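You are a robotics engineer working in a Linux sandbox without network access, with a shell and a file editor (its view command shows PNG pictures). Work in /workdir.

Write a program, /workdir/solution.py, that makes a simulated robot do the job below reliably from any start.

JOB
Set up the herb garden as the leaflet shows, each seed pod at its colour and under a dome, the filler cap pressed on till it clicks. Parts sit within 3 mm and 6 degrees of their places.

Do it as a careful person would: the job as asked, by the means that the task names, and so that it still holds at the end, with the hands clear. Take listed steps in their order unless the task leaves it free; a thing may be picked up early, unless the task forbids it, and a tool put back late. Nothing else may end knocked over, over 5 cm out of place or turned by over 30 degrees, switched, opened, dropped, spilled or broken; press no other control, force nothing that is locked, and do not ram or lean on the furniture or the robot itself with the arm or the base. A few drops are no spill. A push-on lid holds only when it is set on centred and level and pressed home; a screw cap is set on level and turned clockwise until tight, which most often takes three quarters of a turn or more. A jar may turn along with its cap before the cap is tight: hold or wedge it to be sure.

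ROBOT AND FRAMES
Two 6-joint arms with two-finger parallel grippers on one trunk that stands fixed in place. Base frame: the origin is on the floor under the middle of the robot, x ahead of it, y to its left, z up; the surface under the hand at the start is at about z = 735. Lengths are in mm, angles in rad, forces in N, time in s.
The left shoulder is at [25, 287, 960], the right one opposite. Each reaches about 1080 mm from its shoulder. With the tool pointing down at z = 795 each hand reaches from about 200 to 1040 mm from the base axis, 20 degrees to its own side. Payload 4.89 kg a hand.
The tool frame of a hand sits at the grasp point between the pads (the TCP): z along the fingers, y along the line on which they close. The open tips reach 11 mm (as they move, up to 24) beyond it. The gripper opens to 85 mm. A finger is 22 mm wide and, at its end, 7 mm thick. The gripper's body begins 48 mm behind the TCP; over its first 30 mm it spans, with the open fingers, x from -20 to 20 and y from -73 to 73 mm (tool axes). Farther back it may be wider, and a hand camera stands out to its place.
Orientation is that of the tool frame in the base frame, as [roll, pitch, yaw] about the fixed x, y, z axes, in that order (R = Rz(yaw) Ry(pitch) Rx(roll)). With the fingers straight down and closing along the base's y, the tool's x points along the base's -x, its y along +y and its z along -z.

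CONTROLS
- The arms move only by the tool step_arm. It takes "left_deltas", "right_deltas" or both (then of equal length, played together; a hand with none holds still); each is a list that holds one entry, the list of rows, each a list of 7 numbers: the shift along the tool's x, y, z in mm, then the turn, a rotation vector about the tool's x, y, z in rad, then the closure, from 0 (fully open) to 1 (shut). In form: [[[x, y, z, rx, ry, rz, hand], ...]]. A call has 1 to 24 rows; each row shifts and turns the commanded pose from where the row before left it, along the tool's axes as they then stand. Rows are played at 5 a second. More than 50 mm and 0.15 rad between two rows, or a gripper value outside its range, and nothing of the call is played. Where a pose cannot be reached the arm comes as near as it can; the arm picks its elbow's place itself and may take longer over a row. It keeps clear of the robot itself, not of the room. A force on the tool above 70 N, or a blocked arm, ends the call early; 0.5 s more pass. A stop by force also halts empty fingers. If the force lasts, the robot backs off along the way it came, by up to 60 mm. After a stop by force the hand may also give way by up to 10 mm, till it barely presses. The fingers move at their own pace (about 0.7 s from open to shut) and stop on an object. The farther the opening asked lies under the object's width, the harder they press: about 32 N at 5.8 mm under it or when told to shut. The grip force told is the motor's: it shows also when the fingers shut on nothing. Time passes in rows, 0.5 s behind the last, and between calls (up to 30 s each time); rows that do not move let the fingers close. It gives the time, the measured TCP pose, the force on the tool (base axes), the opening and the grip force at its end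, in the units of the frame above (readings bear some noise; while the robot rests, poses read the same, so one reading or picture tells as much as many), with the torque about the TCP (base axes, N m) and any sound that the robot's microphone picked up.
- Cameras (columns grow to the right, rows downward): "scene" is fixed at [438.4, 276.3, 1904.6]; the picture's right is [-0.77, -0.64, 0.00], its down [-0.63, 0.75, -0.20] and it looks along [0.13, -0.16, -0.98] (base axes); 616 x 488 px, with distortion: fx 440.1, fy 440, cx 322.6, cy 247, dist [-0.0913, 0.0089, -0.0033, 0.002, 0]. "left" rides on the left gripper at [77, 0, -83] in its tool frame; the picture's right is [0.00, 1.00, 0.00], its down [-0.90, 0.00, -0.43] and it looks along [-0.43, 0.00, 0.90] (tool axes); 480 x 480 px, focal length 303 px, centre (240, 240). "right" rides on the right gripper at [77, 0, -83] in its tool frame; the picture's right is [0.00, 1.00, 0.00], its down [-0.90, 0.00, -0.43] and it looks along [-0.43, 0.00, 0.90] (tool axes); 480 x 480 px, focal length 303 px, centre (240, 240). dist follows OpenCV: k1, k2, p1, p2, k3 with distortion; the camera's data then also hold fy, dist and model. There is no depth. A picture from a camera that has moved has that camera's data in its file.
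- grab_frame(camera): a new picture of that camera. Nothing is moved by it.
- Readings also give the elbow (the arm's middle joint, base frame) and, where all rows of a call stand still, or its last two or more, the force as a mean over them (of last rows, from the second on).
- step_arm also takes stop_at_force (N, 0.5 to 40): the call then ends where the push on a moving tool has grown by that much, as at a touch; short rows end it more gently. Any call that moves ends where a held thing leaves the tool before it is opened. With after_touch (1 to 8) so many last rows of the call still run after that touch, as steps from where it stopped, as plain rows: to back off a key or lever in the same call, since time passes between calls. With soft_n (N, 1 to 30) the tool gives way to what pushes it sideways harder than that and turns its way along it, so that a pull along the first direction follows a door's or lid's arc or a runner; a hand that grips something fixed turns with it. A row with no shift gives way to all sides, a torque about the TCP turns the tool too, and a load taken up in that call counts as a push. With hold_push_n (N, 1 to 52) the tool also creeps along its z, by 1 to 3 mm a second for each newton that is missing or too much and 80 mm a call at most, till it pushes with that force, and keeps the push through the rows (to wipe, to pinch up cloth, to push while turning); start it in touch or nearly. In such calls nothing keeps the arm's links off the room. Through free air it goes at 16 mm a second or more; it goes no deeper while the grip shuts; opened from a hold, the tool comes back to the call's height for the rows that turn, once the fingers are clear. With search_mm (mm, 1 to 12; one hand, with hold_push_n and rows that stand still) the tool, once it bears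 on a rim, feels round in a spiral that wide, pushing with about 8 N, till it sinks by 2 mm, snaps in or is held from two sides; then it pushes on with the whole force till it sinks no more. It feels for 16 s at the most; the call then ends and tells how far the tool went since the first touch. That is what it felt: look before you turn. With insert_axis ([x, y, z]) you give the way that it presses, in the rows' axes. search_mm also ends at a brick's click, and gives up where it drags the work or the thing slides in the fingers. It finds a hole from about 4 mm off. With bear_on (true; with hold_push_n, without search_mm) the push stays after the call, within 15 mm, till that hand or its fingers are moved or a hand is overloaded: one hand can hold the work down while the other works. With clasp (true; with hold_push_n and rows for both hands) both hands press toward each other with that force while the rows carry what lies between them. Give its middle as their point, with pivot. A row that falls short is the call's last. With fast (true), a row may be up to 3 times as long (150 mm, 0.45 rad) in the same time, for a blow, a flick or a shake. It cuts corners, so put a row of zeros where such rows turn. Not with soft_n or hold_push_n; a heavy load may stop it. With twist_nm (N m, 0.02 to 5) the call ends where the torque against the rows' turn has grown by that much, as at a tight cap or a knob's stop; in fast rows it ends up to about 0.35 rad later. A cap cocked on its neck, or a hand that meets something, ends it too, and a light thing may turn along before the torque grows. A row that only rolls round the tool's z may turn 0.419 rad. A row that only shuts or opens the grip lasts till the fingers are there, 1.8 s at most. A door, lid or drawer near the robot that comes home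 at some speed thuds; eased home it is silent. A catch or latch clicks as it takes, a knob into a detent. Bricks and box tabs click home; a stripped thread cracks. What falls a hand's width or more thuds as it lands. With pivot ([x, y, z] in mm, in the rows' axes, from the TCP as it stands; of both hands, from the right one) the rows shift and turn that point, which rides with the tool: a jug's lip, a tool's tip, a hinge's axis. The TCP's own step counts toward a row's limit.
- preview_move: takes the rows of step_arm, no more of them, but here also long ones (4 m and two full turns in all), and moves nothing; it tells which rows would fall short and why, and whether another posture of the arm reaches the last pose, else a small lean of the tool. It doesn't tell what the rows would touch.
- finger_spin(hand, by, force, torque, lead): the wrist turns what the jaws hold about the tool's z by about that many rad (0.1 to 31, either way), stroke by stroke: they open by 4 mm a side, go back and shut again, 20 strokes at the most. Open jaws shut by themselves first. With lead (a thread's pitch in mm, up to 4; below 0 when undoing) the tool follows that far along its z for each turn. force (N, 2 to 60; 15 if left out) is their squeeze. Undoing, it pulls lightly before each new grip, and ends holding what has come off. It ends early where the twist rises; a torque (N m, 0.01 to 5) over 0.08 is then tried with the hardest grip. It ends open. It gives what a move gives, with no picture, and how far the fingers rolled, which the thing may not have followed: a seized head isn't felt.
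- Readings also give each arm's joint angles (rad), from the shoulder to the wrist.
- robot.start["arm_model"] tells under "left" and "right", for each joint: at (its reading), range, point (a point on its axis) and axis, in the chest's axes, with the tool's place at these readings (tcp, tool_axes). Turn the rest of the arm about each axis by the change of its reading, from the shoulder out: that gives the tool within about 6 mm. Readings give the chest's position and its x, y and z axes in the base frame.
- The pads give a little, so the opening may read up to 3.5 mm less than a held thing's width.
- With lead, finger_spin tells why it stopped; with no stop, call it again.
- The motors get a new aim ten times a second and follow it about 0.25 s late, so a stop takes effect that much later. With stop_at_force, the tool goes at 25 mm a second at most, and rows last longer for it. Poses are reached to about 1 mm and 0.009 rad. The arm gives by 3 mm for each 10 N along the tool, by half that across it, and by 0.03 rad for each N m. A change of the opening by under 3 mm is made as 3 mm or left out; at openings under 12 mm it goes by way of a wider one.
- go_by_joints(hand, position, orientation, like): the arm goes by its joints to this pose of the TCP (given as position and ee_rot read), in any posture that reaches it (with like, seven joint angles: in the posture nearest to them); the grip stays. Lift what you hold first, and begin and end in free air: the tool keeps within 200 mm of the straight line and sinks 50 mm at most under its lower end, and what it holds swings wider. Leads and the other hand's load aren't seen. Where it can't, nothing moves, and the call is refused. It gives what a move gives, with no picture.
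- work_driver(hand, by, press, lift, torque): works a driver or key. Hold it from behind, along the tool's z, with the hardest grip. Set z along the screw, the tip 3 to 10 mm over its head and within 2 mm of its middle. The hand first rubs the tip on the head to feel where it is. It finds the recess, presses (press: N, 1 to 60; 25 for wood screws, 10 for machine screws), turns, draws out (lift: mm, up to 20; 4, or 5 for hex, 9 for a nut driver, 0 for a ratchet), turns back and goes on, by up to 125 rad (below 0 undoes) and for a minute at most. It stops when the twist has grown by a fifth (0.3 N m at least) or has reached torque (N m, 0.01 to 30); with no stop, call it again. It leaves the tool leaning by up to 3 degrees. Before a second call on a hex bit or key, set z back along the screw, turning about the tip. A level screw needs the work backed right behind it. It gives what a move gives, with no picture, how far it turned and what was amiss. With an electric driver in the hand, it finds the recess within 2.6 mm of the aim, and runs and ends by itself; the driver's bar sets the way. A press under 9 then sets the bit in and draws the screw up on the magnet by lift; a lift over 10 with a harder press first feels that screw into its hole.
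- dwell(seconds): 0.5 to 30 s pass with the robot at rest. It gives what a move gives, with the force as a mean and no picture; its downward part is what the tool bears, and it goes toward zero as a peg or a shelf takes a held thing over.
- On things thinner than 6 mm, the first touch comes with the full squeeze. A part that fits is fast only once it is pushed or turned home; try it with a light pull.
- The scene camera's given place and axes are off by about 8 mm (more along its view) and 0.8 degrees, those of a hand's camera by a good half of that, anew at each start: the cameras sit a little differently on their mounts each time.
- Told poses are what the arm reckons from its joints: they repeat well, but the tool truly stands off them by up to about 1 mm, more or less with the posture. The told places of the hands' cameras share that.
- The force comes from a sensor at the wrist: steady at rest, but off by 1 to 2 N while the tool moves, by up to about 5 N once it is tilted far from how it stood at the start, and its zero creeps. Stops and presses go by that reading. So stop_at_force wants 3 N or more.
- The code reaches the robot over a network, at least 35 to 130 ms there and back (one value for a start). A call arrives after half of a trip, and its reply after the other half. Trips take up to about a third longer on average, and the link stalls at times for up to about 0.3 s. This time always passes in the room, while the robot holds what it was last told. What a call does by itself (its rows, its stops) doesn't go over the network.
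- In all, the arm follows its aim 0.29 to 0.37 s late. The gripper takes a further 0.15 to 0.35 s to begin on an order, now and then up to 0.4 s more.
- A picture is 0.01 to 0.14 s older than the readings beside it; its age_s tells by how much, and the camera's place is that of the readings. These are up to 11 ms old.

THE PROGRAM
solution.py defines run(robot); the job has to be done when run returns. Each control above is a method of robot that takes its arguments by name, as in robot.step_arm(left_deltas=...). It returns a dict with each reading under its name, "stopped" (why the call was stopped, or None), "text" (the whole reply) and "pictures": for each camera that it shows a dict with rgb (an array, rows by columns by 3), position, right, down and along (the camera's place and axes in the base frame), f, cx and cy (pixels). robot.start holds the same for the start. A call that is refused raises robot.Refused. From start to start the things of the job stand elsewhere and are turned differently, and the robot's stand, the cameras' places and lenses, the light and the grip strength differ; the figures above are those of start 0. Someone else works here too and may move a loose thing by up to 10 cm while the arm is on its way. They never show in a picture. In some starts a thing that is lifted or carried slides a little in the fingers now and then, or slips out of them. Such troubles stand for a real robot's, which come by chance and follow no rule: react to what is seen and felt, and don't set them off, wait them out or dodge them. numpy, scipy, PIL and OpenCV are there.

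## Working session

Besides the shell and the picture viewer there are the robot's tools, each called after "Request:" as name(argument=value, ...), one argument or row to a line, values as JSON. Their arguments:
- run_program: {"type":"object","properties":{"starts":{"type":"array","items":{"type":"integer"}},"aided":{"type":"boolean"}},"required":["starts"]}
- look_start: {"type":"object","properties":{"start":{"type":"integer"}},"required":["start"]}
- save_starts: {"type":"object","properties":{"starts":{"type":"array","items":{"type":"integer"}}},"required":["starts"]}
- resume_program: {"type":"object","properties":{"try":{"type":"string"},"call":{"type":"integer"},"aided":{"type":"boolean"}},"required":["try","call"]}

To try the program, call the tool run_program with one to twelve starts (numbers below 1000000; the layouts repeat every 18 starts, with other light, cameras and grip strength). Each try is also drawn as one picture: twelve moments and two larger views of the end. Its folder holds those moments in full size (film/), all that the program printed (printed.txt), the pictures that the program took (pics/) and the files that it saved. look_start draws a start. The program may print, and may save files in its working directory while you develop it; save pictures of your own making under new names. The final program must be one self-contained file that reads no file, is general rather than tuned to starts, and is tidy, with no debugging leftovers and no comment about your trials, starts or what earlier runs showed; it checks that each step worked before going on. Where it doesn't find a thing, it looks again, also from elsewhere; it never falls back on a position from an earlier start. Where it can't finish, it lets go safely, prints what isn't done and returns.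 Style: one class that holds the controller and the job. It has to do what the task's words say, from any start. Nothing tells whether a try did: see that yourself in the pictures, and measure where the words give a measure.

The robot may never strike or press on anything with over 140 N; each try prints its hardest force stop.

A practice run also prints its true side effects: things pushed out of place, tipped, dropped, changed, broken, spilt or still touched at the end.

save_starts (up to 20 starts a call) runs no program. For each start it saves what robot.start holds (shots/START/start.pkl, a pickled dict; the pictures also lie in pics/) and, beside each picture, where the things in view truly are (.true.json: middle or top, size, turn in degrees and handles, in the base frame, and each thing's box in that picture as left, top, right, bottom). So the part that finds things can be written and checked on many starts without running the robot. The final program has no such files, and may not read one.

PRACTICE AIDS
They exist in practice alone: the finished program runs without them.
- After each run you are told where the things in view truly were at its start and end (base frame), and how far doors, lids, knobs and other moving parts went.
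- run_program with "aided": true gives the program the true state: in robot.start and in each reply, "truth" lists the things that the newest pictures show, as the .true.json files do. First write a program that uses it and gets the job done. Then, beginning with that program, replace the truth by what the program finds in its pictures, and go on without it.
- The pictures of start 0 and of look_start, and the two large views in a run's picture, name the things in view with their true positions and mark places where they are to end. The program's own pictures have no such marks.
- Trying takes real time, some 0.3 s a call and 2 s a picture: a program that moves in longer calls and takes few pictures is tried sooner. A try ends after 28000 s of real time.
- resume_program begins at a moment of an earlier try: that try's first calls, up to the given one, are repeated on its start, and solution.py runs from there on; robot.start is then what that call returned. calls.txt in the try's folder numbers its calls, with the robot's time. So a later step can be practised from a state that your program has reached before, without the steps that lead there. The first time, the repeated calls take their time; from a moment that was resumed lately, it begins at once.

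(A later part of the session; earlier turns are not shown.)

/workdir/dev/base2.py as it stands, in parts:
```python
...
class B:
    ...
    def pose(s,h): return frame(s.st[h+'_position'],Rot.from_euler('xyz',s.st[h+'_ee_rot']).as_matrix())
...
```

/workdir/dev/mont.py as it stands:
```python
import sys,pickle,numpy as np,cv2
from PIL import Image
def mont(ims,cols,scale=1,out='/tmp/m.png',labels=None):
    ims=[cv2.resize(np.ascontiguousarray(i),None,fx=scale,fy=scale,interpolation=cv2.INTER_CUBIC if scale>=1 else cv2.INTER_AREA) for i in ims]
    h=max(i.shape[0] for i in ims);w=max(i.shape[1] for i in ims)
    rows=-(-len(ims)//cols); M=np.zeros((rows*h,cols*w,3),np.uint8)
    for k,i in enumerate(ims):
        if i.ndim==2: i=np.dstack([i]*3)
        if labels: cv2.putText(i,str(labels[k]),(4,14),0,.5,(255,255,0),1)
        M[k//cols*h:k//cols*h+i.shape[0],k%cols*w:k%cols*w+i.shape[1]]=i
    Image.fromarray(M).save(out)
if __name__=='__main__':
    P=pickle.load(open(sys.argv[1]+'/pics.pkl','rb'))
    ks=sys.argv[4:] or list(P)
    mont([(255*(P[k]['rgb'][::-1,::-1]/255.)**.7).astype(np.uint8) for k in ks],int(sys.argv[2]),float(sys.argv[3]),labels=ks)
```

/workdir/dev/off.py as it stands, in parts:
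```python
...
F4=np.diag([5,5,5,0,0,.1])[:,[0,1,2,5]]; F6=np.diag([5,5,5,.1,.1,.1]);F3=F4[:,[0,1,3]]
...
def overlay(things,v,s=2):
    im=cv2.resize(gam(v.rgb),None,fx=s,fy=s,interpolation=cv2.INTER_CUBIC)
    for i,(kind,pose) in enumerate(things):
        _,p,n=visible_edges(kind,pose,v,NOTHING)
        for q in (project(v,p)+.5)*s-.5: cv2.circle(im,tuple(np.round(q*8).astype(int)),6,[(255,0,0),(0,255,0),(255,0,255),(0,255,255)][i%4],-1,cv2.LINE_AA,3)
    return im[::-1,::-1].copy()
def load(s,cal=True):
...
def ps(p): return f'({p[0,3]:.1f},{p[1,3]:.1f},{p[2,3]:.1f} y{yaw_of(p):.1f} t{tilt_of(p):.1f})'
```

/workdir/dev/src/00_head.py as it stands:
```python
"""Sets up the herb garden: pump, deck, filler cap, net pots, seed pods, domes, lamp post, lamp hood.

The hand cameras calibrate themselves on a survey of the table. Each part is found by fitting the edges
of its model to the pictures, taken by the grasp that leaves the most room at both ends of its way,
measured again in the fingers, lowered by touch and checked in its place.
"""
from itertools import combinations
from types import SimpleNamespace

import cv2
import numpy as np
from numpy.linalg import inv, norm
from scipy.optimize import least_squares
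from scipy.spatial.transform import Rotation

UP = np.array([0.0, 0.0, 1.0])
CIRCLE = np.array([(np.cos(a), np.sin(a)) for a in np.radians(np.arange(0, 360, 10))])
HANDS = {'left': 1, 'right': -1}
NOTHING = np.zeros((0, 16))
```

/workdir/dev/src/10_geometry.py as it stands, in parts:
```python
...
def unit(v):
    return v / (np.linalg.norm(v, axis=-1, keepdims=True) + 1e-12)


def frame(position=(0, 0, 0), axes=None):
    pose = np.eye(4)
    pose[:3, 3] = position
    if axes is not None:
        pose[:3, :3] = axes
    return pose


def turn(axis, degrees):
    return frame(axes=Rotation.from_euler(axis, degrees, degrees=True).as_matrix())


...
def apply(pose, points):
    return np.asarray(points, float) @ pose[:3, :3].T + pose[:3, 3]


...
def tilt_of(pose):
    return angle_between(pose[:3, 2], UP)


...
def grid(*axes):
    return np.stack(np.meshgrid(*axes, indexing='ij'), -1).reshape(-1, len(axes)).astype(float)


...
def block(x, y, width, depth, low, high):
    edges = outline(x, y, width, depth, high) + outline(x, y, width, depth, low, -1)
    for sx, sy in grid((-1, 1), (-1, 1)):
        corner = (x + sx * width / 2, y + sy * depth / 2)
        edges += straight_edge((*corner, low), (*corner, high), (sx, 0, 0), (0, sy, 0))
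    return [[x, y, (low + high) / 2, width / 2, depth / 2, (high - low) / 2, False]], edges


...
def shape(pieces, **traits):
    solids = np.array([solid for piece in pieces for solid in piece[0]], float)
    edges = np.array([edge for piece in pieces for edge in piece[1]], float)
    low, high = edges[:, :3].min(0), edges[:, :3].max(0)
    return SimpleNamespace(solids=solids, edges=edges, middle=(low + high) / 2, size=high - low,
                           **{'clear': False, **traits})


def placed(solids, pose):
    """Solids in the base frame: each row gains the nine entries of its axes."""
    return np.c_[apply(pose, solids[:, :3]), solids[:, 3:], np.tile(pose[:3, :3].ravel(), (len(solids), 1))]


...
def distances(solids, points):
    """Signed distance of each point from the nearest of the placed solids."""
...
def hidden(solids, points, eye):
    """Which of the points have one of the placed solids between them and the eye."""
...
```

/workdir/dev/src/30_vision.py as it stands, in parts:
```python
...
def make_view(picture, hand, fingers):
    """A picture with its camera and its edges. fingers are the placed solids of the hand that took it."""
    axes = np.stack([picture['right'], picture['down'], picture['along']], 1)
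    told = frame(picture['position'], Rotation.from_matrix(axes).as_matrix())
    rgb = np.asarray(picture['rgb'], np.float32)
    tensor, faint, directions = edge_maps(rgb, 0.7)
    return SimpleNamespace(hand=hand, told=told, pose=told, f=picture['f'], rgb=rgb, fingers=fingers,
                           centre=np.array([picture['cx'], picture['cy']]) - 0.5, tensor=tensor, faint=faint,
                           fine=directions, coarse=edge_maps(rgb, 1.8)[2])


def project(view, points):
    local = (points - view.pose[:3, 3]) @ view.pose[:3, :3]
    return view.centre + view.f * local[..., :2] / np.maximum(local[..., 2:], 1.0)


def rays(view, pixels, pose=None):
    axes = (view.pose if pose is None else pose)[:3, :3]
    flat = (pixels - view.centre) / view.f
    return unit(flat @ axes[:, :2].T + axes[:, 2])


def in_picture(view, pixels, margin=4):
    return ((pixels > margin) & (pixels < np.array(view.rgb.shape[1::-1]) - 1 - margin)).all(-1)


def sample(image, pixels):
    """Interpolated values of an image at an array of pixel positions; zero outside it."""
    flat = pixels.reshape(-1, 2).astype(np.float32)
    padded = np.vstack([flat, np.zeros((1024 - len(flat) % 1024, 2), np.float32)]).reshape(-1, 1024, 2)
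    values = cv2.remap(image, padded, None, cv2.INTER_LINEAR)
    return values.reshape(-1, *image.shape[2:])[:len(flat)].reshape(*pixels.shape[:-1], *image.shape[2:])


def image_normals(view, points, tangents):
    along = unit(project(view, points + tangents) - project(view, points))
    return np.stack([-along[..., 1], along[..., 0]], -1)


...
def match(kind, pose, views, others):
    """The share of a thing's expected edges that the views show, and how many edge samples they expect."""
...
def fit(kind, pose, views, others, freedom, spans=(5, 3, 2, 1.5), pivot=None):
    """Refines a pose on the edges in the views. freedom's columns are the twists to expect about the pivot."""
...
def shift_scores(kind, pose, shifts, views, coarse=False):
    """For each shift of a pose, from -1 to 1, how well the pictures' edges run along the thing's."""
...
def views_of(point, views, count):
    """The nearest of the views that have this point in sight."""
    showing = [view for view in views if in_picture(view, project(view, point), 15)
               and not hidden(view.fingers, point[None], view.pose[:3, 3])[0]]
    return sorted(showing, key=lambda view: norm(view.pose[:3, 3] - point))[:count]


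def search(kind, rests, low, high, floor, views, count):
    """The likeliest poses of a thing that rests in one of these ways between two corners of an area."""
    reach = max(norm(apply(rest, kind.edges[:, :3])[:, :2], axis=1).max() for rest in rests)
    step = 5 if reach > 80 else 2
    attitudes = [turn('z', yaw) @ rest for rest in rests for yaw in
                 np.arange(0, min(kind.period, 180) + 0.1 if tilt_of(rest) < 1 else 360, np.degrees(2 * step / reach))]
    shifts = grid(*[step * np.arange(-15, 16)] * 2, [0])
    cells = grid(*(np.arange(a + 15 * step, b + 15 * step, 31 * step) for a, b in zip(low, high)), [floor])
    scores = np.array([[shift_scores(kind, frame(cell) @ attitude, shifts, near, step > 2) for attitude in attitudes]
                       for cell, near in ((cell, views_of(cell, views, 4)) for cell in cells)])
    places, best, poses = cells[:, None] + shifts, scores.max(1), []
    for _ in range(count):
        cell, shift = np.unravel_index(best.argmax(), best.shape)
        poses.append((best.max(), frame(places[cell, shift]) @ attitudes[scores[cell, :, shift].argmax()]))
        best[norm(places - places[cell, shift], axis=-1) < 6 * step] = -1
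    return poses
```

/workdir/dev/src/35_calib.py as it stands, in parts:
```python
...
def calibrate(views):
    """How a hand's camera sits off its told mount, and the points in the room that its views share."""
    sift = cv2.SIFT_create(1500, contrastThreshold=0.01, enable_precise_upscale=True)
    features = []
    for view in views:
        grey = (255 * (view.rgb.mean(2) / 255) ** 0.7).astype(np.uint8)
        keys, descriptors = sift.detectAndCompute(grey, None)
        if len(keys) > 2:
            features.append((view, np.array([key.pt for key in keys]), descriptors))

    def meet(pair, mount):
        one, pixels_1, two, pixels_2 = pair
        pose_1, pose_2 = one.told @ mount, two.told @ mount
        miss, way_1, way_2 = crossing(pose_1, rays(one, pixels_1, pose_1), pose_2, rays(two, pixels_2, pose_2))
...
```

```bash
cd /workdir/dev && python - <<'EOF'
s=open('/workdir/dev/src/30_vision.py').read()
s=s.replace("np.arange(0, min(kind.period, 180) + 0.1 if tilt_of(rest) < 1 else 360,","np.arange(0, kind.period + 0.1 if tilt_of(rest) < 1 else 360,")
s+='''def colours(view, points):
    return sample(view.rgb, project(view, points))


def darkest_patch(views, low, high, floor, width=280):
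    """The middle of the darkest square of this width on a level surface."""
    xs, ys = (np.arange(a - width / 2, b + width / 2, 10) for a, b in zip(low, high))
    points = grid(xs, ys, [floor])
    seen = np.array([in_picture(view, project(view, points)) & ~hidden(view.fingers, points, view.pose[:3, 3])
                     for view in views])
    shade = np.array([np.log((colours(view, points).max(1) + 5) / view.rgb.mean()) for view in views])
    shade = np.clip((shade * seen).sum(0) / np.maximum(seen.sum(0), 1), -0.4, 0).reshape(len(xs), len(ys))
    return points[cv2.blur(shade, (width // 10,) * 2, borderType=cv2.BORDER_CONSTANT).argmin()]


'''
open('/workdir/dev/src/30_vision.py','w').write(s)
EOF
cat > t2.py <<'EOF'
from off import *
for s in map(int,sys.argv[1:]):
    W,pts,tr=load(s)
    out=f'== {s}\n'; things=[]; vs=list(W.values())
    def sol(): return np.vstack([NOTHING]+[placed(k.solids,p) for k,p in things if not k.clear])
    def find(kind,c,r,z,n,extra=2):
        global out
        t=time.time(); c=np.array(c[:2]); res=[]
        for a,p in search(kind,[frame()],c-r,c+r,z,vs,n+extra):
            near=views_of(apply(p,kind.middle),vs,5); p=fit(kind,p,near,sol(),F4); res.append((match(kind,p,near,sol())[0],a,p))
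        res.sort(key=lambda e:-e[0]); keep=[]
        for e in res:
            if all(norm(e[2][:3,3]-k[2][:3,3])>12 for k in keep): keep.append(e)
        out+=f'{kind.name[-6:]} {time.time()-t:.0f}s '+' '.join(('| ' if i==n else '')+f'{m:.2f}/{a:.2f}z{p[2,3]-735:.1f}' for i,(m,a,p) in enumerate(keep[:n+2]))+'\n'
        things.extend((kind,e[2]) for e in keep[:n]); return keep[0][2]
    T={}
    for h,sg in HANDS.items():
        c=darkest_patch([W[f'o{h[0]}0'],W[f'o{h[0]}1']],(330,sg*320-230),(950,sg*320+230),735)
        T[h]=find(TRAYS[h],c,70,735,1); out=out[:-1]+f' off {norm(T[h][:2,3]-c[:2]):.0f}\n'
    find(TANK,(T['left']+T['right'])[:3,3]/2,150,735,1)
    find(DECK,apply(T['left'],(0,91,0)),70,739,1)
    find(HOOD,apply(T['right'],(0,91,0)),70,739,1)
    find(POT,T['left'][:,3],240,738,5,6)
    find(POD,T['right'][:,3],240,738,5,6)
    find(CAP,T['left'][:,3],240,738,1,6)
    find(DOME,T['right'][:,3],240,738,5,10)
    find(PUMP,T['left'][:,3],210,738,1,12)
    print(out,flush=True)
    pickle.dump([(k.name,p) for k,p in things],open(f'/tmp/th{s}.pkl','wb'))
EOF
python t2.py 0 4 > /tmp/a & python t2.py 7 3 > /tmp/b; wait; cat /tmp/a /tmp/b
```

```text
== 0
tray 1s 0.66/0.61z-0.6 | 0.23/0.27z-0.4 0.19/0.30z3.4 off 31
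tray 1s 0.75/0.78z0.9 | 0.44/0.40z0.8 0.43/0.49z1.3 off 24
tank 7s 0.56/0.64z1.3 | 0.28/0.27z1.1 0.24/0.25z4.3
deck 1s 0.56/0.44z3.9 | 0.39/0.25z4.1 0.17/0.25z3.4
p hood 1s 0.75/0.62z5.1 | 0.28/0.25z4.6 0.23/0.24z5.6
et pot 1s 0.88/0.82z3.1 0.88/0.79z2.9 0.87/0.73z3.3 0.87/0.79z3.2 0.86/0.80z3.4 | 0.20/0.18z1.7 0.19/0.18z1.3
ed pod 1s 0.71/0.54z5.3 0.59/0.56z4.3 0.59/0.58z4.5 0.57/0.47z4.5 0.53/0.41z4.8 | 0.27/0.25z-3.4 0.26/0.27z3.7
er cap 0s 0.77/0.67z3.5 | 0.45/0.34z-0.6 0.45/0.39z-1.3
dome 1s 0.69/0.56z2.8 0.66/0.56z2.8 0.66/0.60z4.5 0.66/0.59z3.5 0.63/0.58z3.9 | 0.62/0.34z-0.1 0.52/0.34z0.4
pump 3s 0.45/0.18z8.9 | 0.44/0.29z2.5 0.41/0.35z5.4

== 4
tray 1s 0.64/0.62z-0.3 | 0.34/0.35z-0.4 0.27/0.25z-0.6 off 32
tray 1s 0.78/0.77z0.2 | 0.56/0.41z0.1 0.39/0.47z-0.1 off 21
tank 6s 0.53/0.60z0.0 | 0.27/0.29z-1.8 0.25/0.26z-3.6
deck 1s 0.56/0.38z4.0 | 0.17/0.22z1.0 0.16/0.29z4.5
p hood 1s 0.78/0.65z4.1 | 0.27/0.25z0.5 0.23/0.25z4.1
et pot 1s 0.89/0.77z3.8 0.89/0.76z3.4 0.89/0.76z3.4 0.89/0.78z3.5 0.21/0.18z2.4 | 0.20/0.22z2.2 0.19/0.18z4.4
ed pod 0s 0.75/0.55z4.0 0.69/0.52z3.9 0.67/0.54z3.9 0.63/0.63z3.6 0.61/0.48z1.7 | 0.30/0.25z2.1 0.25/0.24z0.5
er cap 0s 0.79/0.77z4.0 | 0.36/0.27z0.8 0.31/0.32z3.6
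dome 1s 0.76/0.26z-2.8 0.66/0.30z-2.4 0.60/0.54z1.7 0.58/0.52z2.8 0.57/0.47z-0.8 | 0.54/0.52z0.1 0.52/0.30z0.1
pump 3s 0.44/0.31z4.2 | 0.41/0.19z2.9 0.40/0.28z-5.5

== 7
tray 1s 0.48/0.40z0.4 | 0.28/0.27z-0.0 0.28/0.24z0.2 off 32
tray 1s 0.77/0.66z0.3 | 0.55/0.40z0.5 0.42/0.46z0.4 off 25
tank 7s 0.61/0.61z0.9 | 0.30/0.35z-0.3 0.27/0.30z1.5
deck 1s 0.54/0.40z5.2 | 0.37/0.25z5.4 0.21/0.26z2.8
p hood 1s 0.79/0.68z3.9 | 0.32/0.24z3.9 0.21/0.25z3.6
et pot 1s 0.85/0.74z4.7 0.84/0.73z4.8 0.83/0.76z4.7 0.81/0.75z4.0 0.80/0.66z4.4 | 0.26/0.20z-4.7 0.24/0.23z1.0
ed pod 0s 0.78/0.56z4.1 0.66/0.49z3.9 0.66/0.44z4.1 0.64/0.56z3.9 0.59/0.52z3.6 | 0.27/0.25z2.5 0.24/0.20z3.4
er cap 0s 0.70/0.61z4.7 | 0.39/0.30z3.8 0.37/0.26z-0.4
dome 1s 0.78/0.27z-3.2 0.65/0.54z1.5 0.62/0.52z2.7 0.60/0.57z2.2 0.58/0.53z3.1 | 0.56/0.51z3.4 0.53/0.26z-1.8
pump 3s 0.42/0.27z5.3 | 0.38/0.17z-5.4 0.35/0.32z6.4

== 3
tray 2s 0.59/0.53z0.4 | 0.28/0.30z1.2 0.28/0.32z0.7 off 26
tray 1s 0.75/0.70z0.3 | 0.54/0.43z0.7 0.40/0.44z0.3 off 21
tank 7s 0.52/0.60z0.2 | 0.23/0.27z-1.9 0.18/0.26z-0.1
deck 1s 0.60/0.46z4.6 | 0.41/0.28z4.9 0.19/0.25z3.9
p hood 1s 0.76/0.66z4.5 | 0.33/0.26z5.0 0.27/0.25z1.2
et pot 1s 0.87/0.77z3.6 0.86/0.74z3.8 0.86/0.76z3.9 0.74/0.60z4.4 0.25/0.18z-2.0 | 0.20/0.17z-1.4 0.18/0.21z2.3
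ed pod 0s 0.74/0.60z4.4 0.69/0.60z3.9 0.65/0.57z4.2 0.64/0.51z3.8 0.59/0.65z4.4 | 0.31/0.23z2.9 0.28/0.28z4.9
er cap 0s 0.82/0.70z3.9 | 0.35/0.31z1.0 0.33/0.35z3.6
dome 1s 0.54/0.55z0.7 0.53/0.60z0.9 0.53/0.38z1.3 0.52/0.56z2.5 0.51/0.51z0.7 | 0.50/0.57z0.5 0.49/0.32z1.5
pump 3s 0.43/0.27z6.6 | 0.43/0.29z5.8 0.38/0.18z0.5
```

```bash
cd /workdir/dev && cat >> src/30_vision.py <<'EOF'
def greyscale(channel):
    return (255 * (channel / 255) ** 0.7).astype(np.uint8)


def straight_lines(views, floor, known):
    """Straight edges above the floor and off the known solids that the views agree on, the clearest first."""
    segments, lines = [], [np.zeros((0, 2, 3))]
    for view in views:
        ends = np.vstack([cv2.createLineSegmentDetector().detect(greyscale(view.rgb[..., channel]))[0]
                          for channel in (0, 2)]).reshape(-1, 2, 2)
        segments.append((view, rays(view, ends[norm(ends[:, 0] - ends[:, 1], axis=1) > 35])))
    for (one, rays_1), (two, rays_2) in combinations(segments, 2):
        planes = np.cross(rays_2[:, 0], rays_2[:, 1])
        way = planes @ (two.pose[:3, 3] - one.pose[:3, 3]) / (rays_1 @ planes.T + 1e-12)
        ends = (one.pose[:3, 3] + way[..., None] * rays_1[:, :, None]).swapaxes(1, 2).reshape(-1, 2, 3)
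        length, height = norm(ends[:, 0] - ends[:, 1], axis=1), ends[..., 2] - floor
        lines.append(ends[(length > 50) & (length < 190) & (height.min(1) > -3) & (height.max(1) < 215)
                          & (height.mean(1) > 9) & (height.min(1) < 100)])
    lines = np.vstack(lines)
    points = np.linspace(lines[:, 0], lines[:, 1], 12, axis=1)
    scores, counts = np.zeros(len(lines)), np.ones(len(lines))
    for view in views:
        pixels = project(view, points)
        nx, ny = np.moveaxis(image_normals(view, points, unit(lines[:, 1:] - lines[:, :1])), -1, 0)
        scores += (sample(view.fine, pixels) * np.stack([nx * nx - ny * ny, 2 * nx * ny], -1)).sum(-1).mean(1)
        counts += in_picture(view, pixels).mean(1)
    distinct = []
    for line in points[np.argsort((1 - scores) / counts)[:1500]]:
        along = unit(line[-1] - line[0])
        if all(norm(np.cross(other - line[0], along), axis=1).max() > 6 for other in distinct) and \
                np.median(distances(known, line)) > 4:
            distinct.append(line)
            yield line.mean(0), along


def poses_along(kind, point, along, views):
    """Likely poses of a long thing that has one of its long edges on this line."""
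    axes = Rotation.align_vectors([along], [UP])[0].as_matrix()
    centred = frame(-kind.middle)

    def shifted(poses, *steps):
        shifts = grid(*steps) @ axes.T
        scores = np.array([shift_scores(kind, pose @ centred, shifts, views) for pose in poses])
        return [frame(shifts[scores[i].argmax()]) @ poses[i] for i in np.argsort(-scores.max(1))]

    across = np.arange(-18, 19, 1.5)
    for rolled in shifted([frame(point, axes) @ turn('z', roll) for roll in range(0, 180, 12)], across, across, [0])[:2]:
        for pose in shifted([rolled, rolled @ turn('x', 180)], (-1.5, 0, 1.5), (-1.5, 0, 1.5), np.arange(-90, 90, 1.5)):
            yield pose @ centred


EOF
sed -i 's/grey = (255 \* (view.rgb.mean(2) \/ 255) \*\* 0.7).astype(np.uint8)/grey = greyscale(view.rgb.mean(2))/' src/35_calib.py
cat >> src/35_calib.py <<'EOF'
def upright_board(points, floor):
    """A solid round the steep plane in which most of the points lie, down to the floor."""
    if len(points) < 12:
        return NOTHING
    a, b, c = points[np.random.default_rng(0).integers(len(points), size=(3, 400))]
    normals = unit(np.cross(b - a, c - a))
    inside = np.abs(points @ normals.T - (a * normals).sum(1)) < 5
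    points = points[inside[:, (inside.sum(0) * (norm(normals[:, :2], axis=1) > 0.6)).argmax()]]
    points = points[(norm(points[:, None] - points, axis=2) < 50).sum(1) > 4]
    if len(points) < 12:
        return NOTHING
    normal = np.linalg.svd(points - points.mean(0), full_matrices=False)[2][2]
    across = unit(np.cross(normal, UP))
    pose = frame(points.mean(0), np.c_[across, normal, np.cross(across, normal)])
    x, _, z = apply(inv(pose), points).T
    foot = (floor - pose[2, 3]) / pose[2, 2]
    print(len(points),x.min(),x.max(),z.min()-foot,z.max()-foot,tilt_of(pose))
    return placed(np.array(block((x.min() + x.max()) / 2, 0, np.ptp(x) + 60, 14, foot, z.max() + 30)[0], float), pose)


EOF
cat > t3.py <<'EOF'
from off import *
KN={k.name:k for k in(TANK,PUMP,DECK,CAP,POT,POD,DOME,POST,HOOD)}
for s in map(int,sys.argv[1:]):
    W,pts,tr=load(s)
    out=f'== {s}\n'; things=[]; vs=list(W.values())
    board=upright_board(pts[(pts[:,2]>735+85)&(pts[:,2]<735+330)&(np.abs(pts[:,1])<700)&(pts[:,0]<1300)],735)
    def sol(): return np.vstack([board]+[placed(k.solids,p) for k,p in things if not k.clear])
    def clash(kind,p):
        own=placed(kind.solids,p); e=apply(p,kind.edges[kind.edges[:,2]>=(26 if kind in(POT,POD) else 0),:3])
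        return max([(distances(own,apply(q,k.edges[:,:3]))<-2.5).sum() for k,q in things]+[0]+[(distances(placed(k.solids,q),e)<-2.5).sum() for k,q in things])>2
    def rank(kind,cands,n,free,t):
        global out
        res=[]
        for a,p in cands:
            near=views_of(apply(p,kind.middle),vs,5); p=fit(kind,p,near,sol(),free)
            if not clash(kind,p): res.append((match(kind,p,near,sol())[0],shift_scores(kind,p,np.zeros((1,3)),near)[0],p))
        res.sort(key=lambda e:-e[0]-e[1]); keep=[]
        for e in res:
            if all(norm(apply(e[2],kind.middle)-apply(k[2],kind.middle))>12 for k in keep): keep.append(e)
        out+=f'{kind.name[-4:]} {time.time()-t:.0f}s '+' '.join(('| ' if i==n else '')+f'{m:.2f}/{a:.2f}' for i,(m,a,p) in enumerate(keep[:n+1]) if i>=n-2)+'; '
        keep=[e for e in keep if e[0]>.33]
        things.extend((kind,e[2]) for e in keep[:n]); return [e[2] for e in keep[:n]]
    def find(kind,c,r,z,n,extra=2,rests=[frame()],free=F4):
        t=time.time(); c=np.array(c[:2]); return rank(kind,search(kind,rests,c-r,c+r,z,vs,n+extra),n,free,t)
    T={}
    for h,sg in HANDS.items():
        c=darkest_patch([W[f'o{h[0]}0'],W[f'o{h[0]}1']],(330,sg*320-230),(950,sg*320+230),735)
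        T[h]=find(TRAYS[h],c,70,735,1)[0]
    find(TANK,(T['left']+T['right'])[:3,3]/2,70,735,1)
    find(DECK,apply(T['left'],(0,91,0)),70,739,1)
    find(HOOD,apply(T['right'],(0,91,0)),70,739,1)
    if len(find(POT,T['left'][:,3],240,738,5,6))<5:
        find(POT,T['left'][:,3],240,738,1,8,[frame((0,0,18))@turn('y',80)@frame(-POT.middle)],F6)
    find(POD,T['right'][:,3],240,738,5,6)
    find(CAP,T['left'][:,3],240,738,1,6)
    find(DOME,T['right'][:,3],240,738,5,10)
    t=time.time(); near=views_of(T['left'][:3,3],vs,7)
    L=[l for l,_ in zip(straight_lines(near,735,sol()),range(8))]
    rank(POST,[(0,p) for c,d in L for p in poses_along(POST,c,d,views_of(c,vs,5))],1,F6,t)
    find(PUMP,T['left'][:,3],210,738,1,20)
    print(out,flush=True)
    pickle.dump([overlay(things,W[k],1.5)[200:,60:660] for k in('sl2','sr2')],open(f'/tmp/ov{s}.pkl','wb'))
EOF
sed -i 's/return SimpleNamespace(solids=solids, edges=edges/return Record(solids=solids, edges=edges/' src/10_geometry.py; sed -i 's/SimpleNamespace(/Record(/' src/30_vision.py
python - <<'EOF'
s=open('/workdir/dev/src/00_head.py').read().replace("from types import SimpleNamespace\n","")
s+='''class Record:
    """A bundle of named values."""

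    def __init__(self, **values):
        self.__dict__.update(values)


'''
open('/workdir/dev/src/00_head.py','w').write(s)
EOF
python t3.py 0 1 2 3 4 5 6 > /tmp/a & python t3.py 7 8 9 10 11 12 > /tmp/b; wait; cat /tmp/a /tmp/b
```

```text
207 -188.73892374912248 205.32848590115773 101.72484202192214 261.48191963485493 30.088633067268095
== 0
tray 1s 0.66/0.69 | 0.23/0.20; tray 1s 0.75/0.79 | 0.43/0.40; tank 2s 0.56/0.71 | 0.28/0.32; deck 1s 0.56/0.50 | 0.39/0.29; hood 1s 0.75/0.75;  pot 1s 0.88/0.75 0.87/0.74 | 0.20/0.18;  pod 1s 0.57/0.54 0.53/0.47 | 0.18/0.24;  cap 0s 0.77/0.76 | 0.27/0.28; dome 1s 0.66/0.58 0.63/0.58 | 0.16/0.20; post 2s 0.55/0.55 | 0.56/0.46; pump 3s 0.44/0.30 | 0.14/0.11; 
135 -234.61282994008602 155.79054454815372 100.61637558403106 287.6401644496772 29.891628304661907
== 1
tray 1s 0.65/0.66 | 0.30/0.28; tray 1s 0.81/0.78 | 0.46/0.42; tank 2s 0.56/0.68 | 0.21/0.23; deck 1s 0.62/0.56 | 0.43/0.36; hood 1s 0.78/0.75 | 0.21/0.22;  pot 1s 0.83/0.76 0.76/0.72 | 0.20/0.26;  pod 1s 0.65/0.51 0.62/0.54 | 0.21/0.13;  cap 0s 0.85/0.76; dome 1s 0.58/0.53 0.61/0.47 | 0.04/0.19; post 2s 0.44/0.39 | 0.43/0.39; pump 4s 0.41/0.31 | 0.28/0.27; 
69 -204.0068807853918 159.72947549564628 102.49488532866116 217.70954536288895 29.281618948531296
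== 2
tray 1s 0.60/0.57 | 0.29/0.26; tray 1s 0.78/0.78 | 0.58/0.50; tank 2s 0.58/0.71 | 0.27/0.26; deck 1s 0.66/0.60 | 0.45/0.35; hood 1s 0.76/0.74 | 0.28/0.28;  pot 1s 0.89/0.78 0.74/0.60 | 0.18/0.25;  pod 1s 0.68/0.56 0.69/0.53 | 0.23/0.19;  cap 0s 0.78/0.79; dome 1s 0.57/0.53 0.56/0.51 | 0.16/0.17; post 2s 0.48/0.44 | 0.48/0.41; pump 3s 0.48/0.38 | 0.20/0.11; 
121 -214.2671043677933 210.533153940325 102.99877982221071 290.8468611350004 29.93118911935781
== 3
tray 1s 0.59/0.62 | 0.28/0.29; tray 1s 0.75/0.76 | 0.54/0.49; tank 2s 0.50/0.67 | 0.27/0.28; deck 1s 0.60/0.56 | 0.41/0.33; hood 1s 0.76/0.77 | 0.30/0.28;  pot 1s 0.74/0.66 0.20/0.26 | 0.25/0.20;  pot 11s 0.68/0.66 | 0.29/0.27;  pod 1s 0.59/0.62 0.64/0.54 | 0.21/0.22;  cap 0s 0.82/0.71 | 0.33/0.30; dome 1s 0.50/0.52 0.51/0.48 | 0.35/0.27; post 2s 0.40/0.38 | 0.41/0.37; pump 4s 0.34/0.25; 
173 -186.6674170229233 214.28024878917392 106.02847940599537 244.30852051371932 30.81033675059968
== 4
tray 1s 0.64/0.65 | 0.34/0.31; tray 1s 0.78/0.78 | 0.56/0.48; tank 2s 0.53/0.69 | 0.26/0.28; deck 1s 0.56/0.47 | 0.17/0.19; hood 1s 0.78/0.75 | 0.27/0.27;  pot 1s 0.89/0.73 0.20/0.21 | 0.21/0.18;  pot 12s 0.69/0.59 | 0.31/0.33;  pod 1s 0.69/0.52 0.61/0.55 | 0.26/0.25;  cap 0s 0.79/0.80; dome 1s 0.54/0.48 0.49/0.47 | 0.00/0.21; post 2s 0.67/0.60 | 0.56/0.47; pump 3s 0.47/0.33 | 0.33/0.30; 
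73 -151.170396838754 218.05593561797087 102.0738949111369 264.05818794758034 30.68586281737057
== 5
tray 1s 0.66/0.68 | 0.32/0.28; tray 1s 0.80/0.77 | 0.58/0.53; tank 2s 0.57/0.70 | 0.29/0.26; deck 1s 0.54/0.47 | 0.38/0.27; hood 1s 0.76/0.75;  pot 1s 0.90/0.75 0.88/0.71 | 0.20/0.24;  pod 1s 0.63/0.52 0.63/0.51 | 0.31/0.24;  cap 0s 0.79/0.78; dome 1s 0.60/0.49 0.53/0.48; post 2s 0.47/0.50 | 0.37/0.35; pump 4s 0.42/0.30 | 0.32/0.27; 
247 -196.96977392591543 201.40981223122634 98.46555626805514 273.79052560311686 30.208430517897323
== 6
tray 2s 0.56/0.55 | 0.30/0.26; tray 1s 0.74/0.75 | 0.53/0.49; tank 2s 0.51/0.72 | 0.27/0.26; deck 1s 0.55/0.46 | 0.38/0.28; hood 1s 0.75/0.76 | 0.23/0.20;  pot 1s 0.88/0.73 0.87/0.73 | 0.24/0.21;  pod 1s 0.59/0.51 0.54/0.50 | 0.25/0.23;  cap 0s 0.78/0.76 | 0.28/0.23; dome 1s 0.48/0.47 0.49/0.44 | 0.22/0.23; post 2s 0.31/0.29 | 0.30/0.29; pump 3s 0.48/0.39 | 0.25/0.19; 
66 -155.30992248549504 110.66724482869205 104.23903723165259 288.17826713682905 30.249827327260075
== 7
tray 1s 0.48/0.50 | 0.28/0.25; tray 1s 0.77/0.73 | 0.55/0.47; tank 2s 0.61/0.72 | 0.29/0.31; deck 1s 0.54/0.48 | 0.37/0.28; hood 1s 0.79/0.75;  pot 1s 0.83/0.77 0.80/0.72 | 0.14/0.14;  pod 0s 0.59/0.56 0.66/0.48 | 0.24/0.24;  cap 0s 0.70/0.70; dome 1s 0.58/0.52 0.56/0.54; post 2s 0.66/0.65 | 0.55/0.47; pump 3s 0.42/0.32 | 0.24/0.17; 
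75 -165.7851837157633 229.34037413393807 101.58175317457798 296.69627503809204 30.008461315657012
== 8
tray 1s 0.67/0.69 | 0.34/0.28; tray 1s 0.75/0.74 | 0.54/0.47; tank 2s 0.20/0.21 | 0.20/0.19; deck 1s 0.64/0.59 | 0.44/0.35; hood 1s 0.77/0.77 | 0.29/0.26;  pot 0s 0.82/0.79 0.80/0.76 | 0.24/0.21;  pod 0s 0.54/0.54 0.59/0.49 | 0.24/0.25;  cap 0s 0.88/0.81 | 0.29/0.30; dome 1s 0.48/0.34 0.45/0.36 | 0.46/0.28; post 2s 0.67/0.55 | 0.47/0.54; pump 3s 0.55/0.44 | 0.27/0.25; 
70 -177.20687631909627 199.8679334262138 100.02541739562287 235.37689172569264 29.32916881727091
== 9
tray 1s 0.68/0.63 | 0.29/0.25; tray 1s 0.76/0.76 | 0.40/0.44; tank 2s 0.58/0.69 | 0.28/0.28; deck 1s 0.67/0.56 | 0.46/0.35; hood 1s 0.78/0.75 | 0.30/0.28;  pot 1s 0.87/0.76 0.84/0.72 | 0.20/0.19;  pod 1s 0.74/0.54 0.71/0.54 | 0.28/0.18;  cap 0s 0.79/0.77 | 0.66/0.36; dome 1s 0.58/0.54 0.58/0.51 | 0.18/0.20; post 2s 0.69/0.60 | 0.42/0.29; pump 3s 0.50/0.37 | 0.27/0.15; 
155 -134.51712714056197 228.7037491795888 102.0878611013504 271.68277144349963 29.73174004245648
== 10
tray 1s 0.68/0.66 | 0.32/0.27; tray 1s 0.72/0.73 | 0.39/0.44; tank 2s 0.54/0.73 | 0.26/0.27; deck 1s 0.66/0.56 | 0.45/0.34; hood 1s 0.76/0.78 | 0.24/0.22;  pot 0s 0.88/0.75 0.86/0.72 | 0.24/0.19;  pod 1s 0.58/0.51 0.57/0.50 | 0.17/0.21;  cap 0s 0.68/0.73 | 0.00/0.35; dome 1s 0.54/0.48 0.53/0.45 | 0.45/0.19; post 2s 0.40/0.36 | 0.40/0.32; pump 4s 0.46/0.34 | 0.27/0.23; 
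183 -192.11906166261434 167.8736373823454 102.27950716269461 250.70810398819586 29.90023109275053
== 11
tray 1s 0.68/0.70 | 0.32/0.28; tray 1s 0.78/0.79 | 0.61/0.61; tank 2s 0.52/0.72 | 0.25/0.25; deck 1s 0.61/0.56 | 0.40/0.35; hood 1s 0.75/0.75;  pot 1s 0.88/0.76 0.82/0.81 | 0.23/0.23;  pod 1s 0.62/0.57 0.63/0.50 | 0.25/0.20;  cap 0s 0.75/0.81 | 0.35/0.32; dome 1s 0.56/0.46 0.56/0.44; post 2s 0.45/0.50 | 0.35/0.36; pump 4s 0.45/0.37 | 0.31/0.32; 
82 -169.67307294923995 187.52469487863846 103.67920163555456 227.40103054057997 30.19578647581172
== 12
tray 2s 0.65/0.64 | 0.33/0.30; tray 1s 0.77/0.76 | 0.51/0.42; tank 2s 0.57/0.72 | 0.23/0.19; deck 1s 0.46/0.39 | 0.18/0.11; hood 1s 0.79/0.75;  pot 1s 0.74/0.64 0.62/0.49 | 0.23/0.21;  pod 1s 0.60/0.50 0.58/0.47 | 0.18/0.19;  cap 0s 0.86/0.69; dome 1s 0.55/0.46 0.59/0.42; post 2s 0.64/0.58 | 0.49/0.41; pump 4s 0.42/0.31 | 0.32/0.30; 
```

```bash
cd /workdir/dev && python -c "
import pickle;from mont import mont
S=[0,1,2,3,5,6,8,10,11,12]
mont([pickle.load(open(f'/tmp/ov{s}.pkl','rb'))[0] for s in S]+[pickle.load(open(f'/tmp/ov{s}.pkl','rb'))[1] for s in (8,10)],4,.8,labels=S+[8,10])"
```

```text
(no output)
```

View /tmp/m.png

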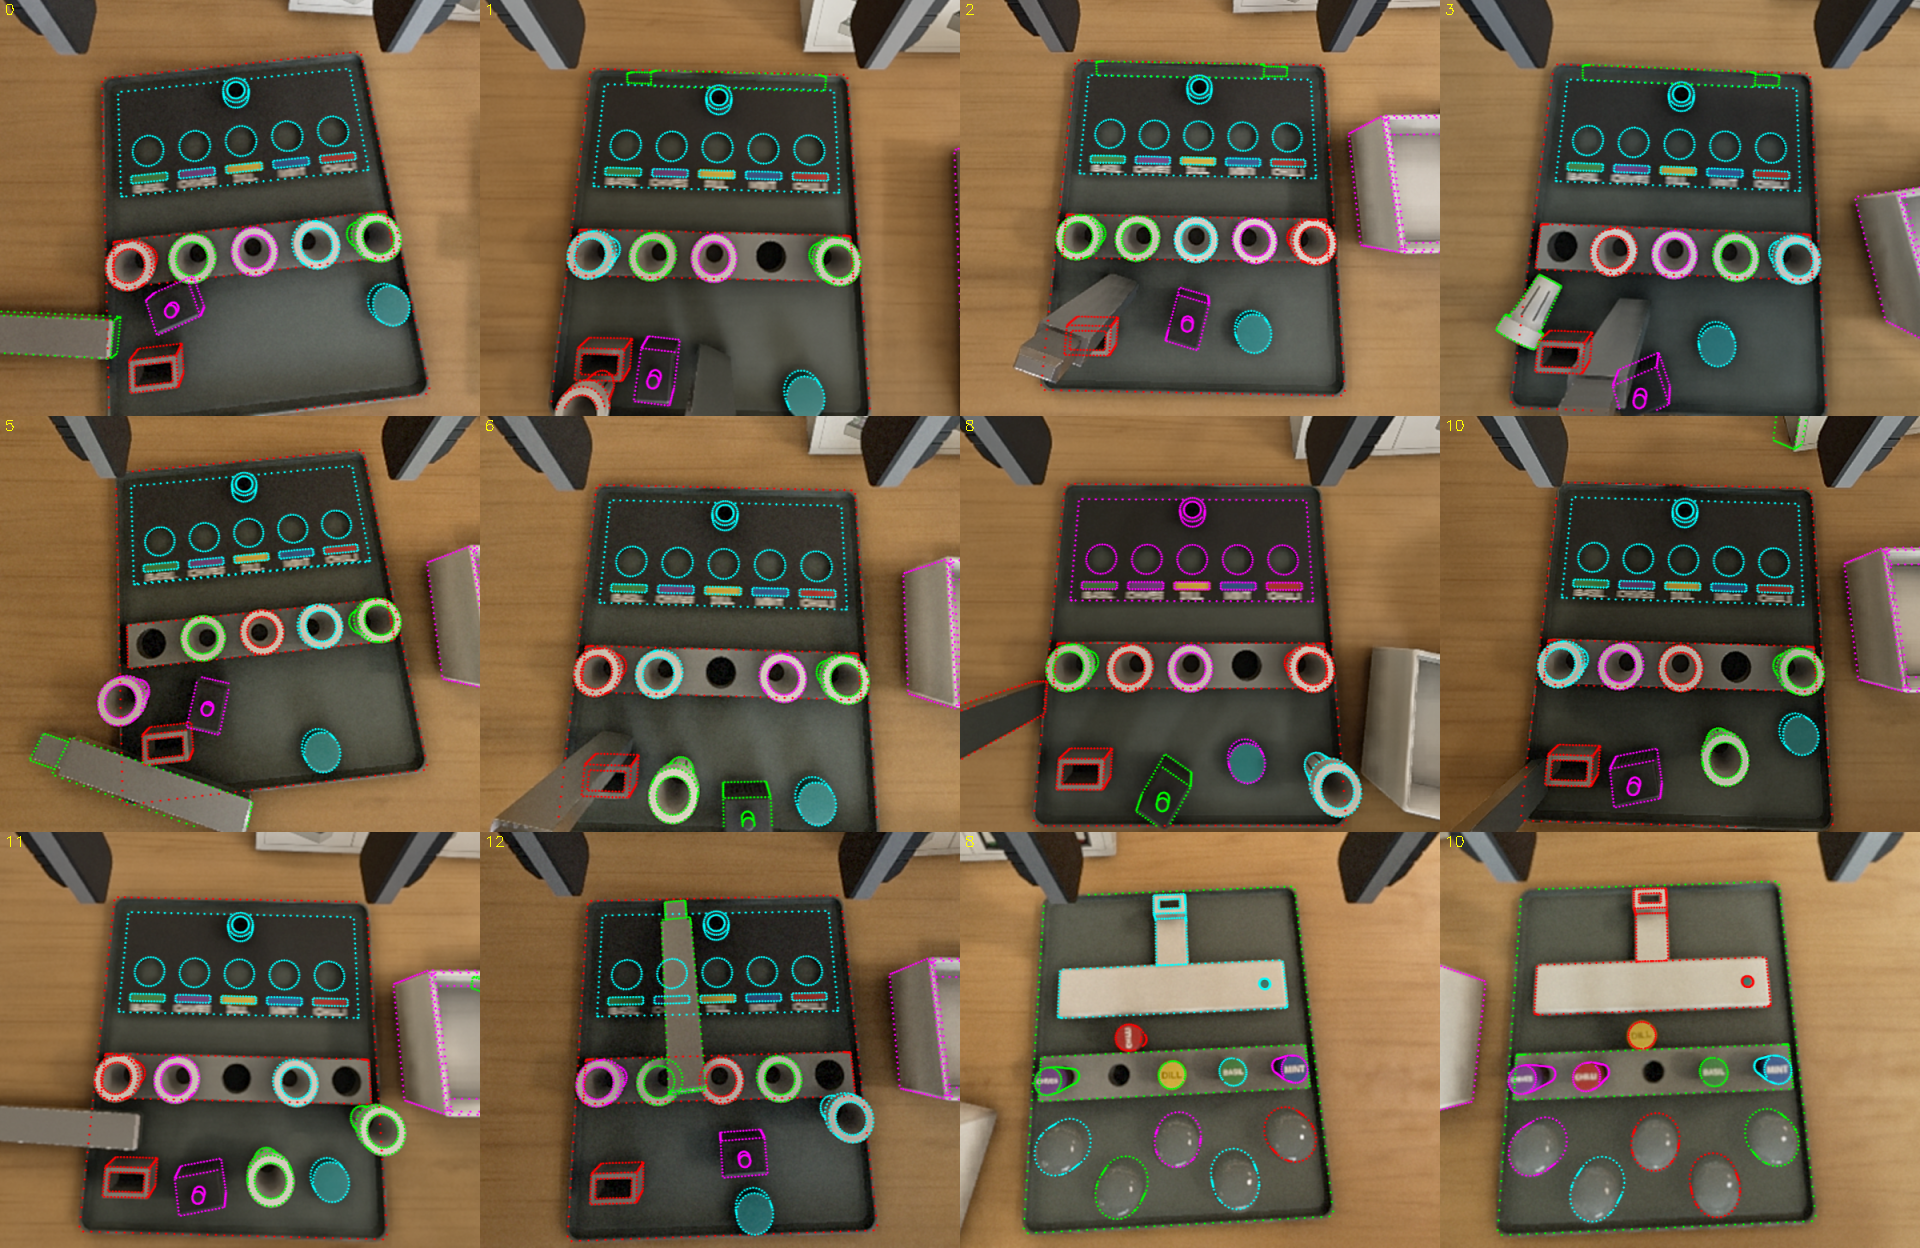

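```bash
cd /workdir/dev && python - <<'EOF'
s=open('/workdir/dev/src/30_vision.py').read()
a=s.index("    lines = np.vstack(lines)\n    points"); b=s.index('def poses_along')
s=s[:a]+'''    lines = np.vstack(lines)
    points = np.linspace(lines[:, 0], lines[:, 1], 12, axis=1)
    scores, counts = np.zeros(len(lines)), np.full(len(lines), 2.0)
    for view in views:
        pixels = project(view, points)
        nx, ny = np.moveaxis(image_normals(view, points, unit(lines[:, 1:] - lines[:, :1])), -1, 0)
        scores += (sample(view.fine, pixels) * np.stack([nx * nx - ny * ny, 2 * nx * ny], -1)).sum(-1).mean(1)
        counts += in_picture(view, pixels).mean(1)
    points, distinct = points[np.argsort(-scores / counts)[:5000]], []
    while len(points) and len(distinct) < count:
        line, along = points[0], unit(points[0, -1] - points[0, 0])
        points = points[norm(np.cross(points[:, [0, -1]] - line[0], along), axis=2).max(1) > 6]
        if np.median(distances(known, line)) > 5:
            distinct.append((line.mean(0), along))
    return distinct


'''+s[b:]
s=s.replace("def straight_lines(views, floor, known):","def straight_lines(views, floor, known, count):")
open('/workdir/dev/src/30_vision.py','w').write(s)
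s=open('/workdir/dev/src/35_calib.py').read()
s=s.replace("    print(len(points),x.min(),x.max(),z.min()-foot,z.max()-foot,tilt_of(pose))\n","")
open('/workdir/dev/src/35_calib.py','w').write(s)
s=open('t3.py').read()
s=s.replace("[:3,3]/2,70,735","[:3,3]/2,70 if s!=8 else 150,735")
s=s[:s.index("    t=time.time(); near=views_of(T['left']")]+'''    pickle.dump(([(k.name if k.name!='tray' else 'left' if k is TRAYS['left'] else 'right',p) for k,p in things],board),open(f'/tmp/th{s}.pkl','wb'))
'''
open('t3b.py','w').write(s)
EOF
python t3b.py 0 1 2 3 4 5 6 > /tmp/a & python t3b.py 7 8 9 10 11 12 > /tmp/b; wait
cat > t4.py <<'EOF'
from off import *
KN={**TRAYS,**{k.name:k for k in(TANK,PUMP,DECK,CAP,POT,POD,DOME,POST,HOOD)}}
for s in map(int,sys.argv[1:]):
    W,pts,tr=load(s); vs=list(W.values())
    things,board=pickle.load(open(f'/tmp/th{s}.pkl','rb')); things=[(KN[k],p) for k,p in things]
    out=f'== {s} '
    def sol(): return np.vstack([board]+[placed(k.solids,p) for k,p in things if not k.clear])
    def clash(kind,p):
        own=placed(kind.solids,p); e=apply(p,kind.edges[kind.edges[:,2]>=(26 if kind in(POT,POD) else 0),:3])
        return max([(distances(own,apply(q,k.edges[:,:3]))<-2.5).sum() for k,q in things]+[0]+[(distances(placed(k.solids,q),e)<-2.5).sum() for k,q in things])>2
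    def rank(kind,cands,n,free,t):
        global out
        res=[]
        for a,p in cands:
            near=views_of(apply(p,kind.middle),vs,5); p=fit(kind,p,near,sol(),free)
            res.append((match(kind,p,near,sol())[0],shift_scores(kind,p,np.zeros((1,3)),near)[0],p,a,clash(kind,p),len(near)))
        res.sort(key=lambda e:-e[0]-e[1]); keep=[]
        for e in res:
            if all(norm(apply(e[2],kind.middle)-apply(k[2],kind.middle))>52 for k in keep): keep.append(e)
        out+=f'   {time.time()-t:.0f}s '+' '.join(f'{m:.2f}/{a:.2f} #{r:.2f} v{nv} {"X" if c else ""}{ps(inv(T)@p)}' for i,(m,a,p,r,c,nv) in enumerate(keep[:2]))+'\n'
    T=things[0][1]; c=T[:2,3]
    t=time.time(); near=views_of(T[:3,3],vs,7)
    L=straight_lines(near,735,sol(),14)
    rank(POST,[(i,p) for i,(c,d) in enumerate(L) for p in poses_along(POST,c,d,views_of(c,vs,5))],1,F6,t)
    t=time.time(); c=T[:2,3]
    rank(POST,search(POST,[frame()],c-210,c+210,738,vs,10),1,F4,t)
    print(out,end='',flush=True)
EOF
python t4.py 0 1 2 3 4 5 6 > /tmp/a & python t4.py 7 8 9 10 11 12 > /tmp/b; wait; cat /tmp/a /tmp/b
```

```text
== 0    4s 0.55/0.55 #2.00 v5 (-130.2,-86.9,19.9 y82.7 t94.6) 0.56/0.46 #6.00 v4 (71.6,223.9,7.9 y-93.2 t92.7)
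   3s 0.17/0.13 #0.16 v5 X(52.7,-20.6,4.3 y94.7 t0.0) 0.16/0.09 #0.16 v3 (115.9,-172.6,1.8 y-163.5 t0.0)
== 1    4s 0.61/0.34 #7.00 v5 X(126.9,-161.1,0.4 y-179.2 t91.2) 0.43/0.41 #8.00 v5 (98.8,145.3,32.6 y86.5 t91.3)
   3s 0.64/0.52 #0.47 v5 (0.7,-116.1,2.8 y157.6 t0.0) 0.24/0.23 #0.26 v5 (91.3,221.4,6.6 y-102.3 t0.0)
== 2    4s 0.60/0.43 #1.00 v5 X(130.2,159.9,0.5 y-92.1 t90.9) 0.52/0.41 #11.00 v5 X(-139.9,163.6,-8.0 y-101.1 t85.4)
   3s 0.62/0.49 #0.43 v5 (-72.2,-73.4,3.4 y163.5 t0.0) 0.25/0.18 #0.19 v5 X(207.2,-25.1,9.9 y-178.2 t0.0)
== 3    4s 0.56/0.45 #12.00 v1 (-120.1,-269.8,22.0 y94.3 t89.2) 0.46/0.47 #11.00 v5 (203.2,22.9,88.4 y-79.8 t89.9)
   3s 0.60/0.50 #0.36 v5 (-36.0,-79.3,2.6 y178.1 t0.0) 0.20/0.15 #0.25 v5 (213.7,-93.9,1.8 y-172.9 t0.0)
== 4    4s 0.67/0.60 #9.00 v5 (-37.9,-111.3,31.9 y174.1 t89.6) 0.43/0.37 #2.00 v5 X(-77.6,161.7,-3.8 y-92.9 t89.2)
   3s 0.25/0.24 #0.14 v1 (-167.5,-199.6,3.6 y173.6 t0.0) 0.22/0.17 #0.14 v2 (-169.6,155.3,2.8 y177.6 t0.0)
== 5    4s 0.63/0.54 #6.00 v5 X(-29.2,-181.7,16.6 y-112.8 t89.5) 0.50/0.23 #1.00 v5 X(130.9,160.5,-3.8 y-177.3 t87.6)
   3s 0.19/0.16 #0.19 v5 X(199.6,-82.7,2.0 y-178.5 t0.0) 0.13/0.16 #0.21 v5 X(56.1,-21.7,2.9 y110.8 t0.0)
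== 6    4s 0.48/0.53 #13.00 v5 X(221.8,80.9,36.0 y93.4 t91.3) 0.31/0.33 #8.00 v5 (-153.6,-47.1,-0.2 y177.0 t89.3)
   3s 0.55/0.46 #0.36 v5 (-95.8,-91.3,4.6 y171.8 t0.0) 0.35/0.26 #0.20 v1 (-186.8,-204.6,3.3 y-174.9 t0.0)
== 7    4s 0.66/0.65 #0.00 v5 (-58.0,-136.0,43.0 y-152.7 t93.9) 0.39/0.41 #12.00 v5 (229.5,38.3,21.9 y179.4 t89.6)
   3s 0.24/0.18 #0.19 v5 (211.8,182.6,0.9 y-170.6 t0.0) 0.16/0.10 #0.19 v4 (164.8,152.9,10.6 y118.9 t0.0)
== 8    4s 0.67/0.55 #1.00 v4 (-151.4,-58.5,-0.8 y91.4 t0.2) 0.49/0.52 #10.00 v5 X(211.6,-20.7,66.1 y117.5 t99.4)
   3s 0.66/0.55 #0.33 v4 (-151.1,-58.6,-1.0 y91.3 t0.0) 0.18/0.13 #0.26 v2 (134.9,-150.4,3.5 y89.5 t0.0)
== 9    4s 0.69/0.60 #1.00 v5 (-104.0,-93.6,33.1 y-138.9 t96.0) 0.53/0.50 #12.00 v5 (208.3,28.9,69.1 y-87.7 t90.5)
   3s 0.27/0.21 #0.16 v2 (-139.1,-185.0,0.8 y-151.1 t0.0) 0.26/0.17 #0.20 v2 (63.2,-220.8,-0.0 y176.3 t0.0)
== 10    4s 0.41/0.64 #8.00 v5 X(388.2,90.6,47.4 y83.7 t92.1) 0.45/0.42 #6.00 v5 (-115.9,-181.3,-6.3 y-89.6 t90.0)
   3s 0.80/0.61 #0.39 v2 (-129.9,-129.8,2.6 y-85.9 t0.0) 0.15/0.19 #0.25 v5 (208.7,-43.7,-0.1 y174.2 t0.0)
== 11    4s 0.55/0.59 #8.00 v4 (-88.0,-75.3,22.8 y88.6 t95.8) 0.55/0.51 #5.00 v5 X(209.9,83.6,23.2 y-76.8 t94.8)
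   3s 0.30/0.26 #0.19 v2 (-221.6,-32.6,4.0 y119.5 t0.0) 0.22/0.22 #0.18 v5 (169.9,-55.1,0.7 y169.4 t0.0)
== 12    4s 0.64/0.58 #7.00 v5 (-26.8,-32.2,69.2 y-175.2 t106.5) 0.45/0.60 #11.00 v5 (214.7,71.7,54.6 y57.1 t81.2)
   3s 0.29/0.25 #0.22 v5 (200.6,-50.7,3.1 y-175.5 t0.0) 0.13/0.12 #0.14 v5 X(97.8,53.2,-0.3 y-176.4 t0.0)
```

```bash
cd /workdir/dev && cat > t5.py <<'EOF'
from off import *
R={}
for s in (0,3,5,9,11):
    W,pts,tr=load(s); vs=list(W.values())
    things,board=pickle.load(open(f'/tmp/th{s}.pkl','rb'))
    for w,d,h in((280,326,13),(281,327,12),(282,328,10),(283,329,10),(284,330,10),(284,330,8),(281,327,10),(282,328,11)):
        k=shape([block(0,0,w,d,0,h)])
        for _,p in things[:2]:
            near=views_of(p[:3,3],vs,7); p=p.copy(); p[2,3]=735.2; p=fit(k,p,near,NOTHING,F3); R.setdefault((w,d,h),[]).append(match(k,p,near,NOTHING)[0])
for k,v in R.items(): print(k,np.mean(v).round(3),np.array(v))
EOF
python t5.py
```

```text
(280, 326, 13) 0.707 [0.7  0.71 0.68 0.7  0.67 0.75 0.69 0.74 0.67 0.75]
(281, 327, 12) 0.712 [0.69 0.72 0.7  0.71 0.67 0.75 0.7  0.75 0.68 0.75]
(282, 328, 10) 0.708 [0.73 0.68 0.69 0.71 0.65 0.76 0.68 0.73 0.71 0.75]
(283, 329, 10) 0.709 [0.69 0.75 0.7  0.73 0.64 0.74 0.67 0.75 0.67 0.76]
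(284, 330, 10) 0.672 [0.6  0.76 0.67 0.72 0.59 0.7  0.63 0.73 0.59 0.72]
(284, 330, 8) 0.673 [0.69 0.68 0.64 0.69 0.61 0.71 0.62 0.68 0.66 0.73]
(281, 327, 10) 0.656 [0.71 0.59 0.63 0.63 0.61 0.71 0.64 0.66 0.69 0.69]
(282, 328, 11) 0.718 [0.69 0.74 0.71 0.72 0.66 0.76 0.69 0.76 0.68 0.75]
```

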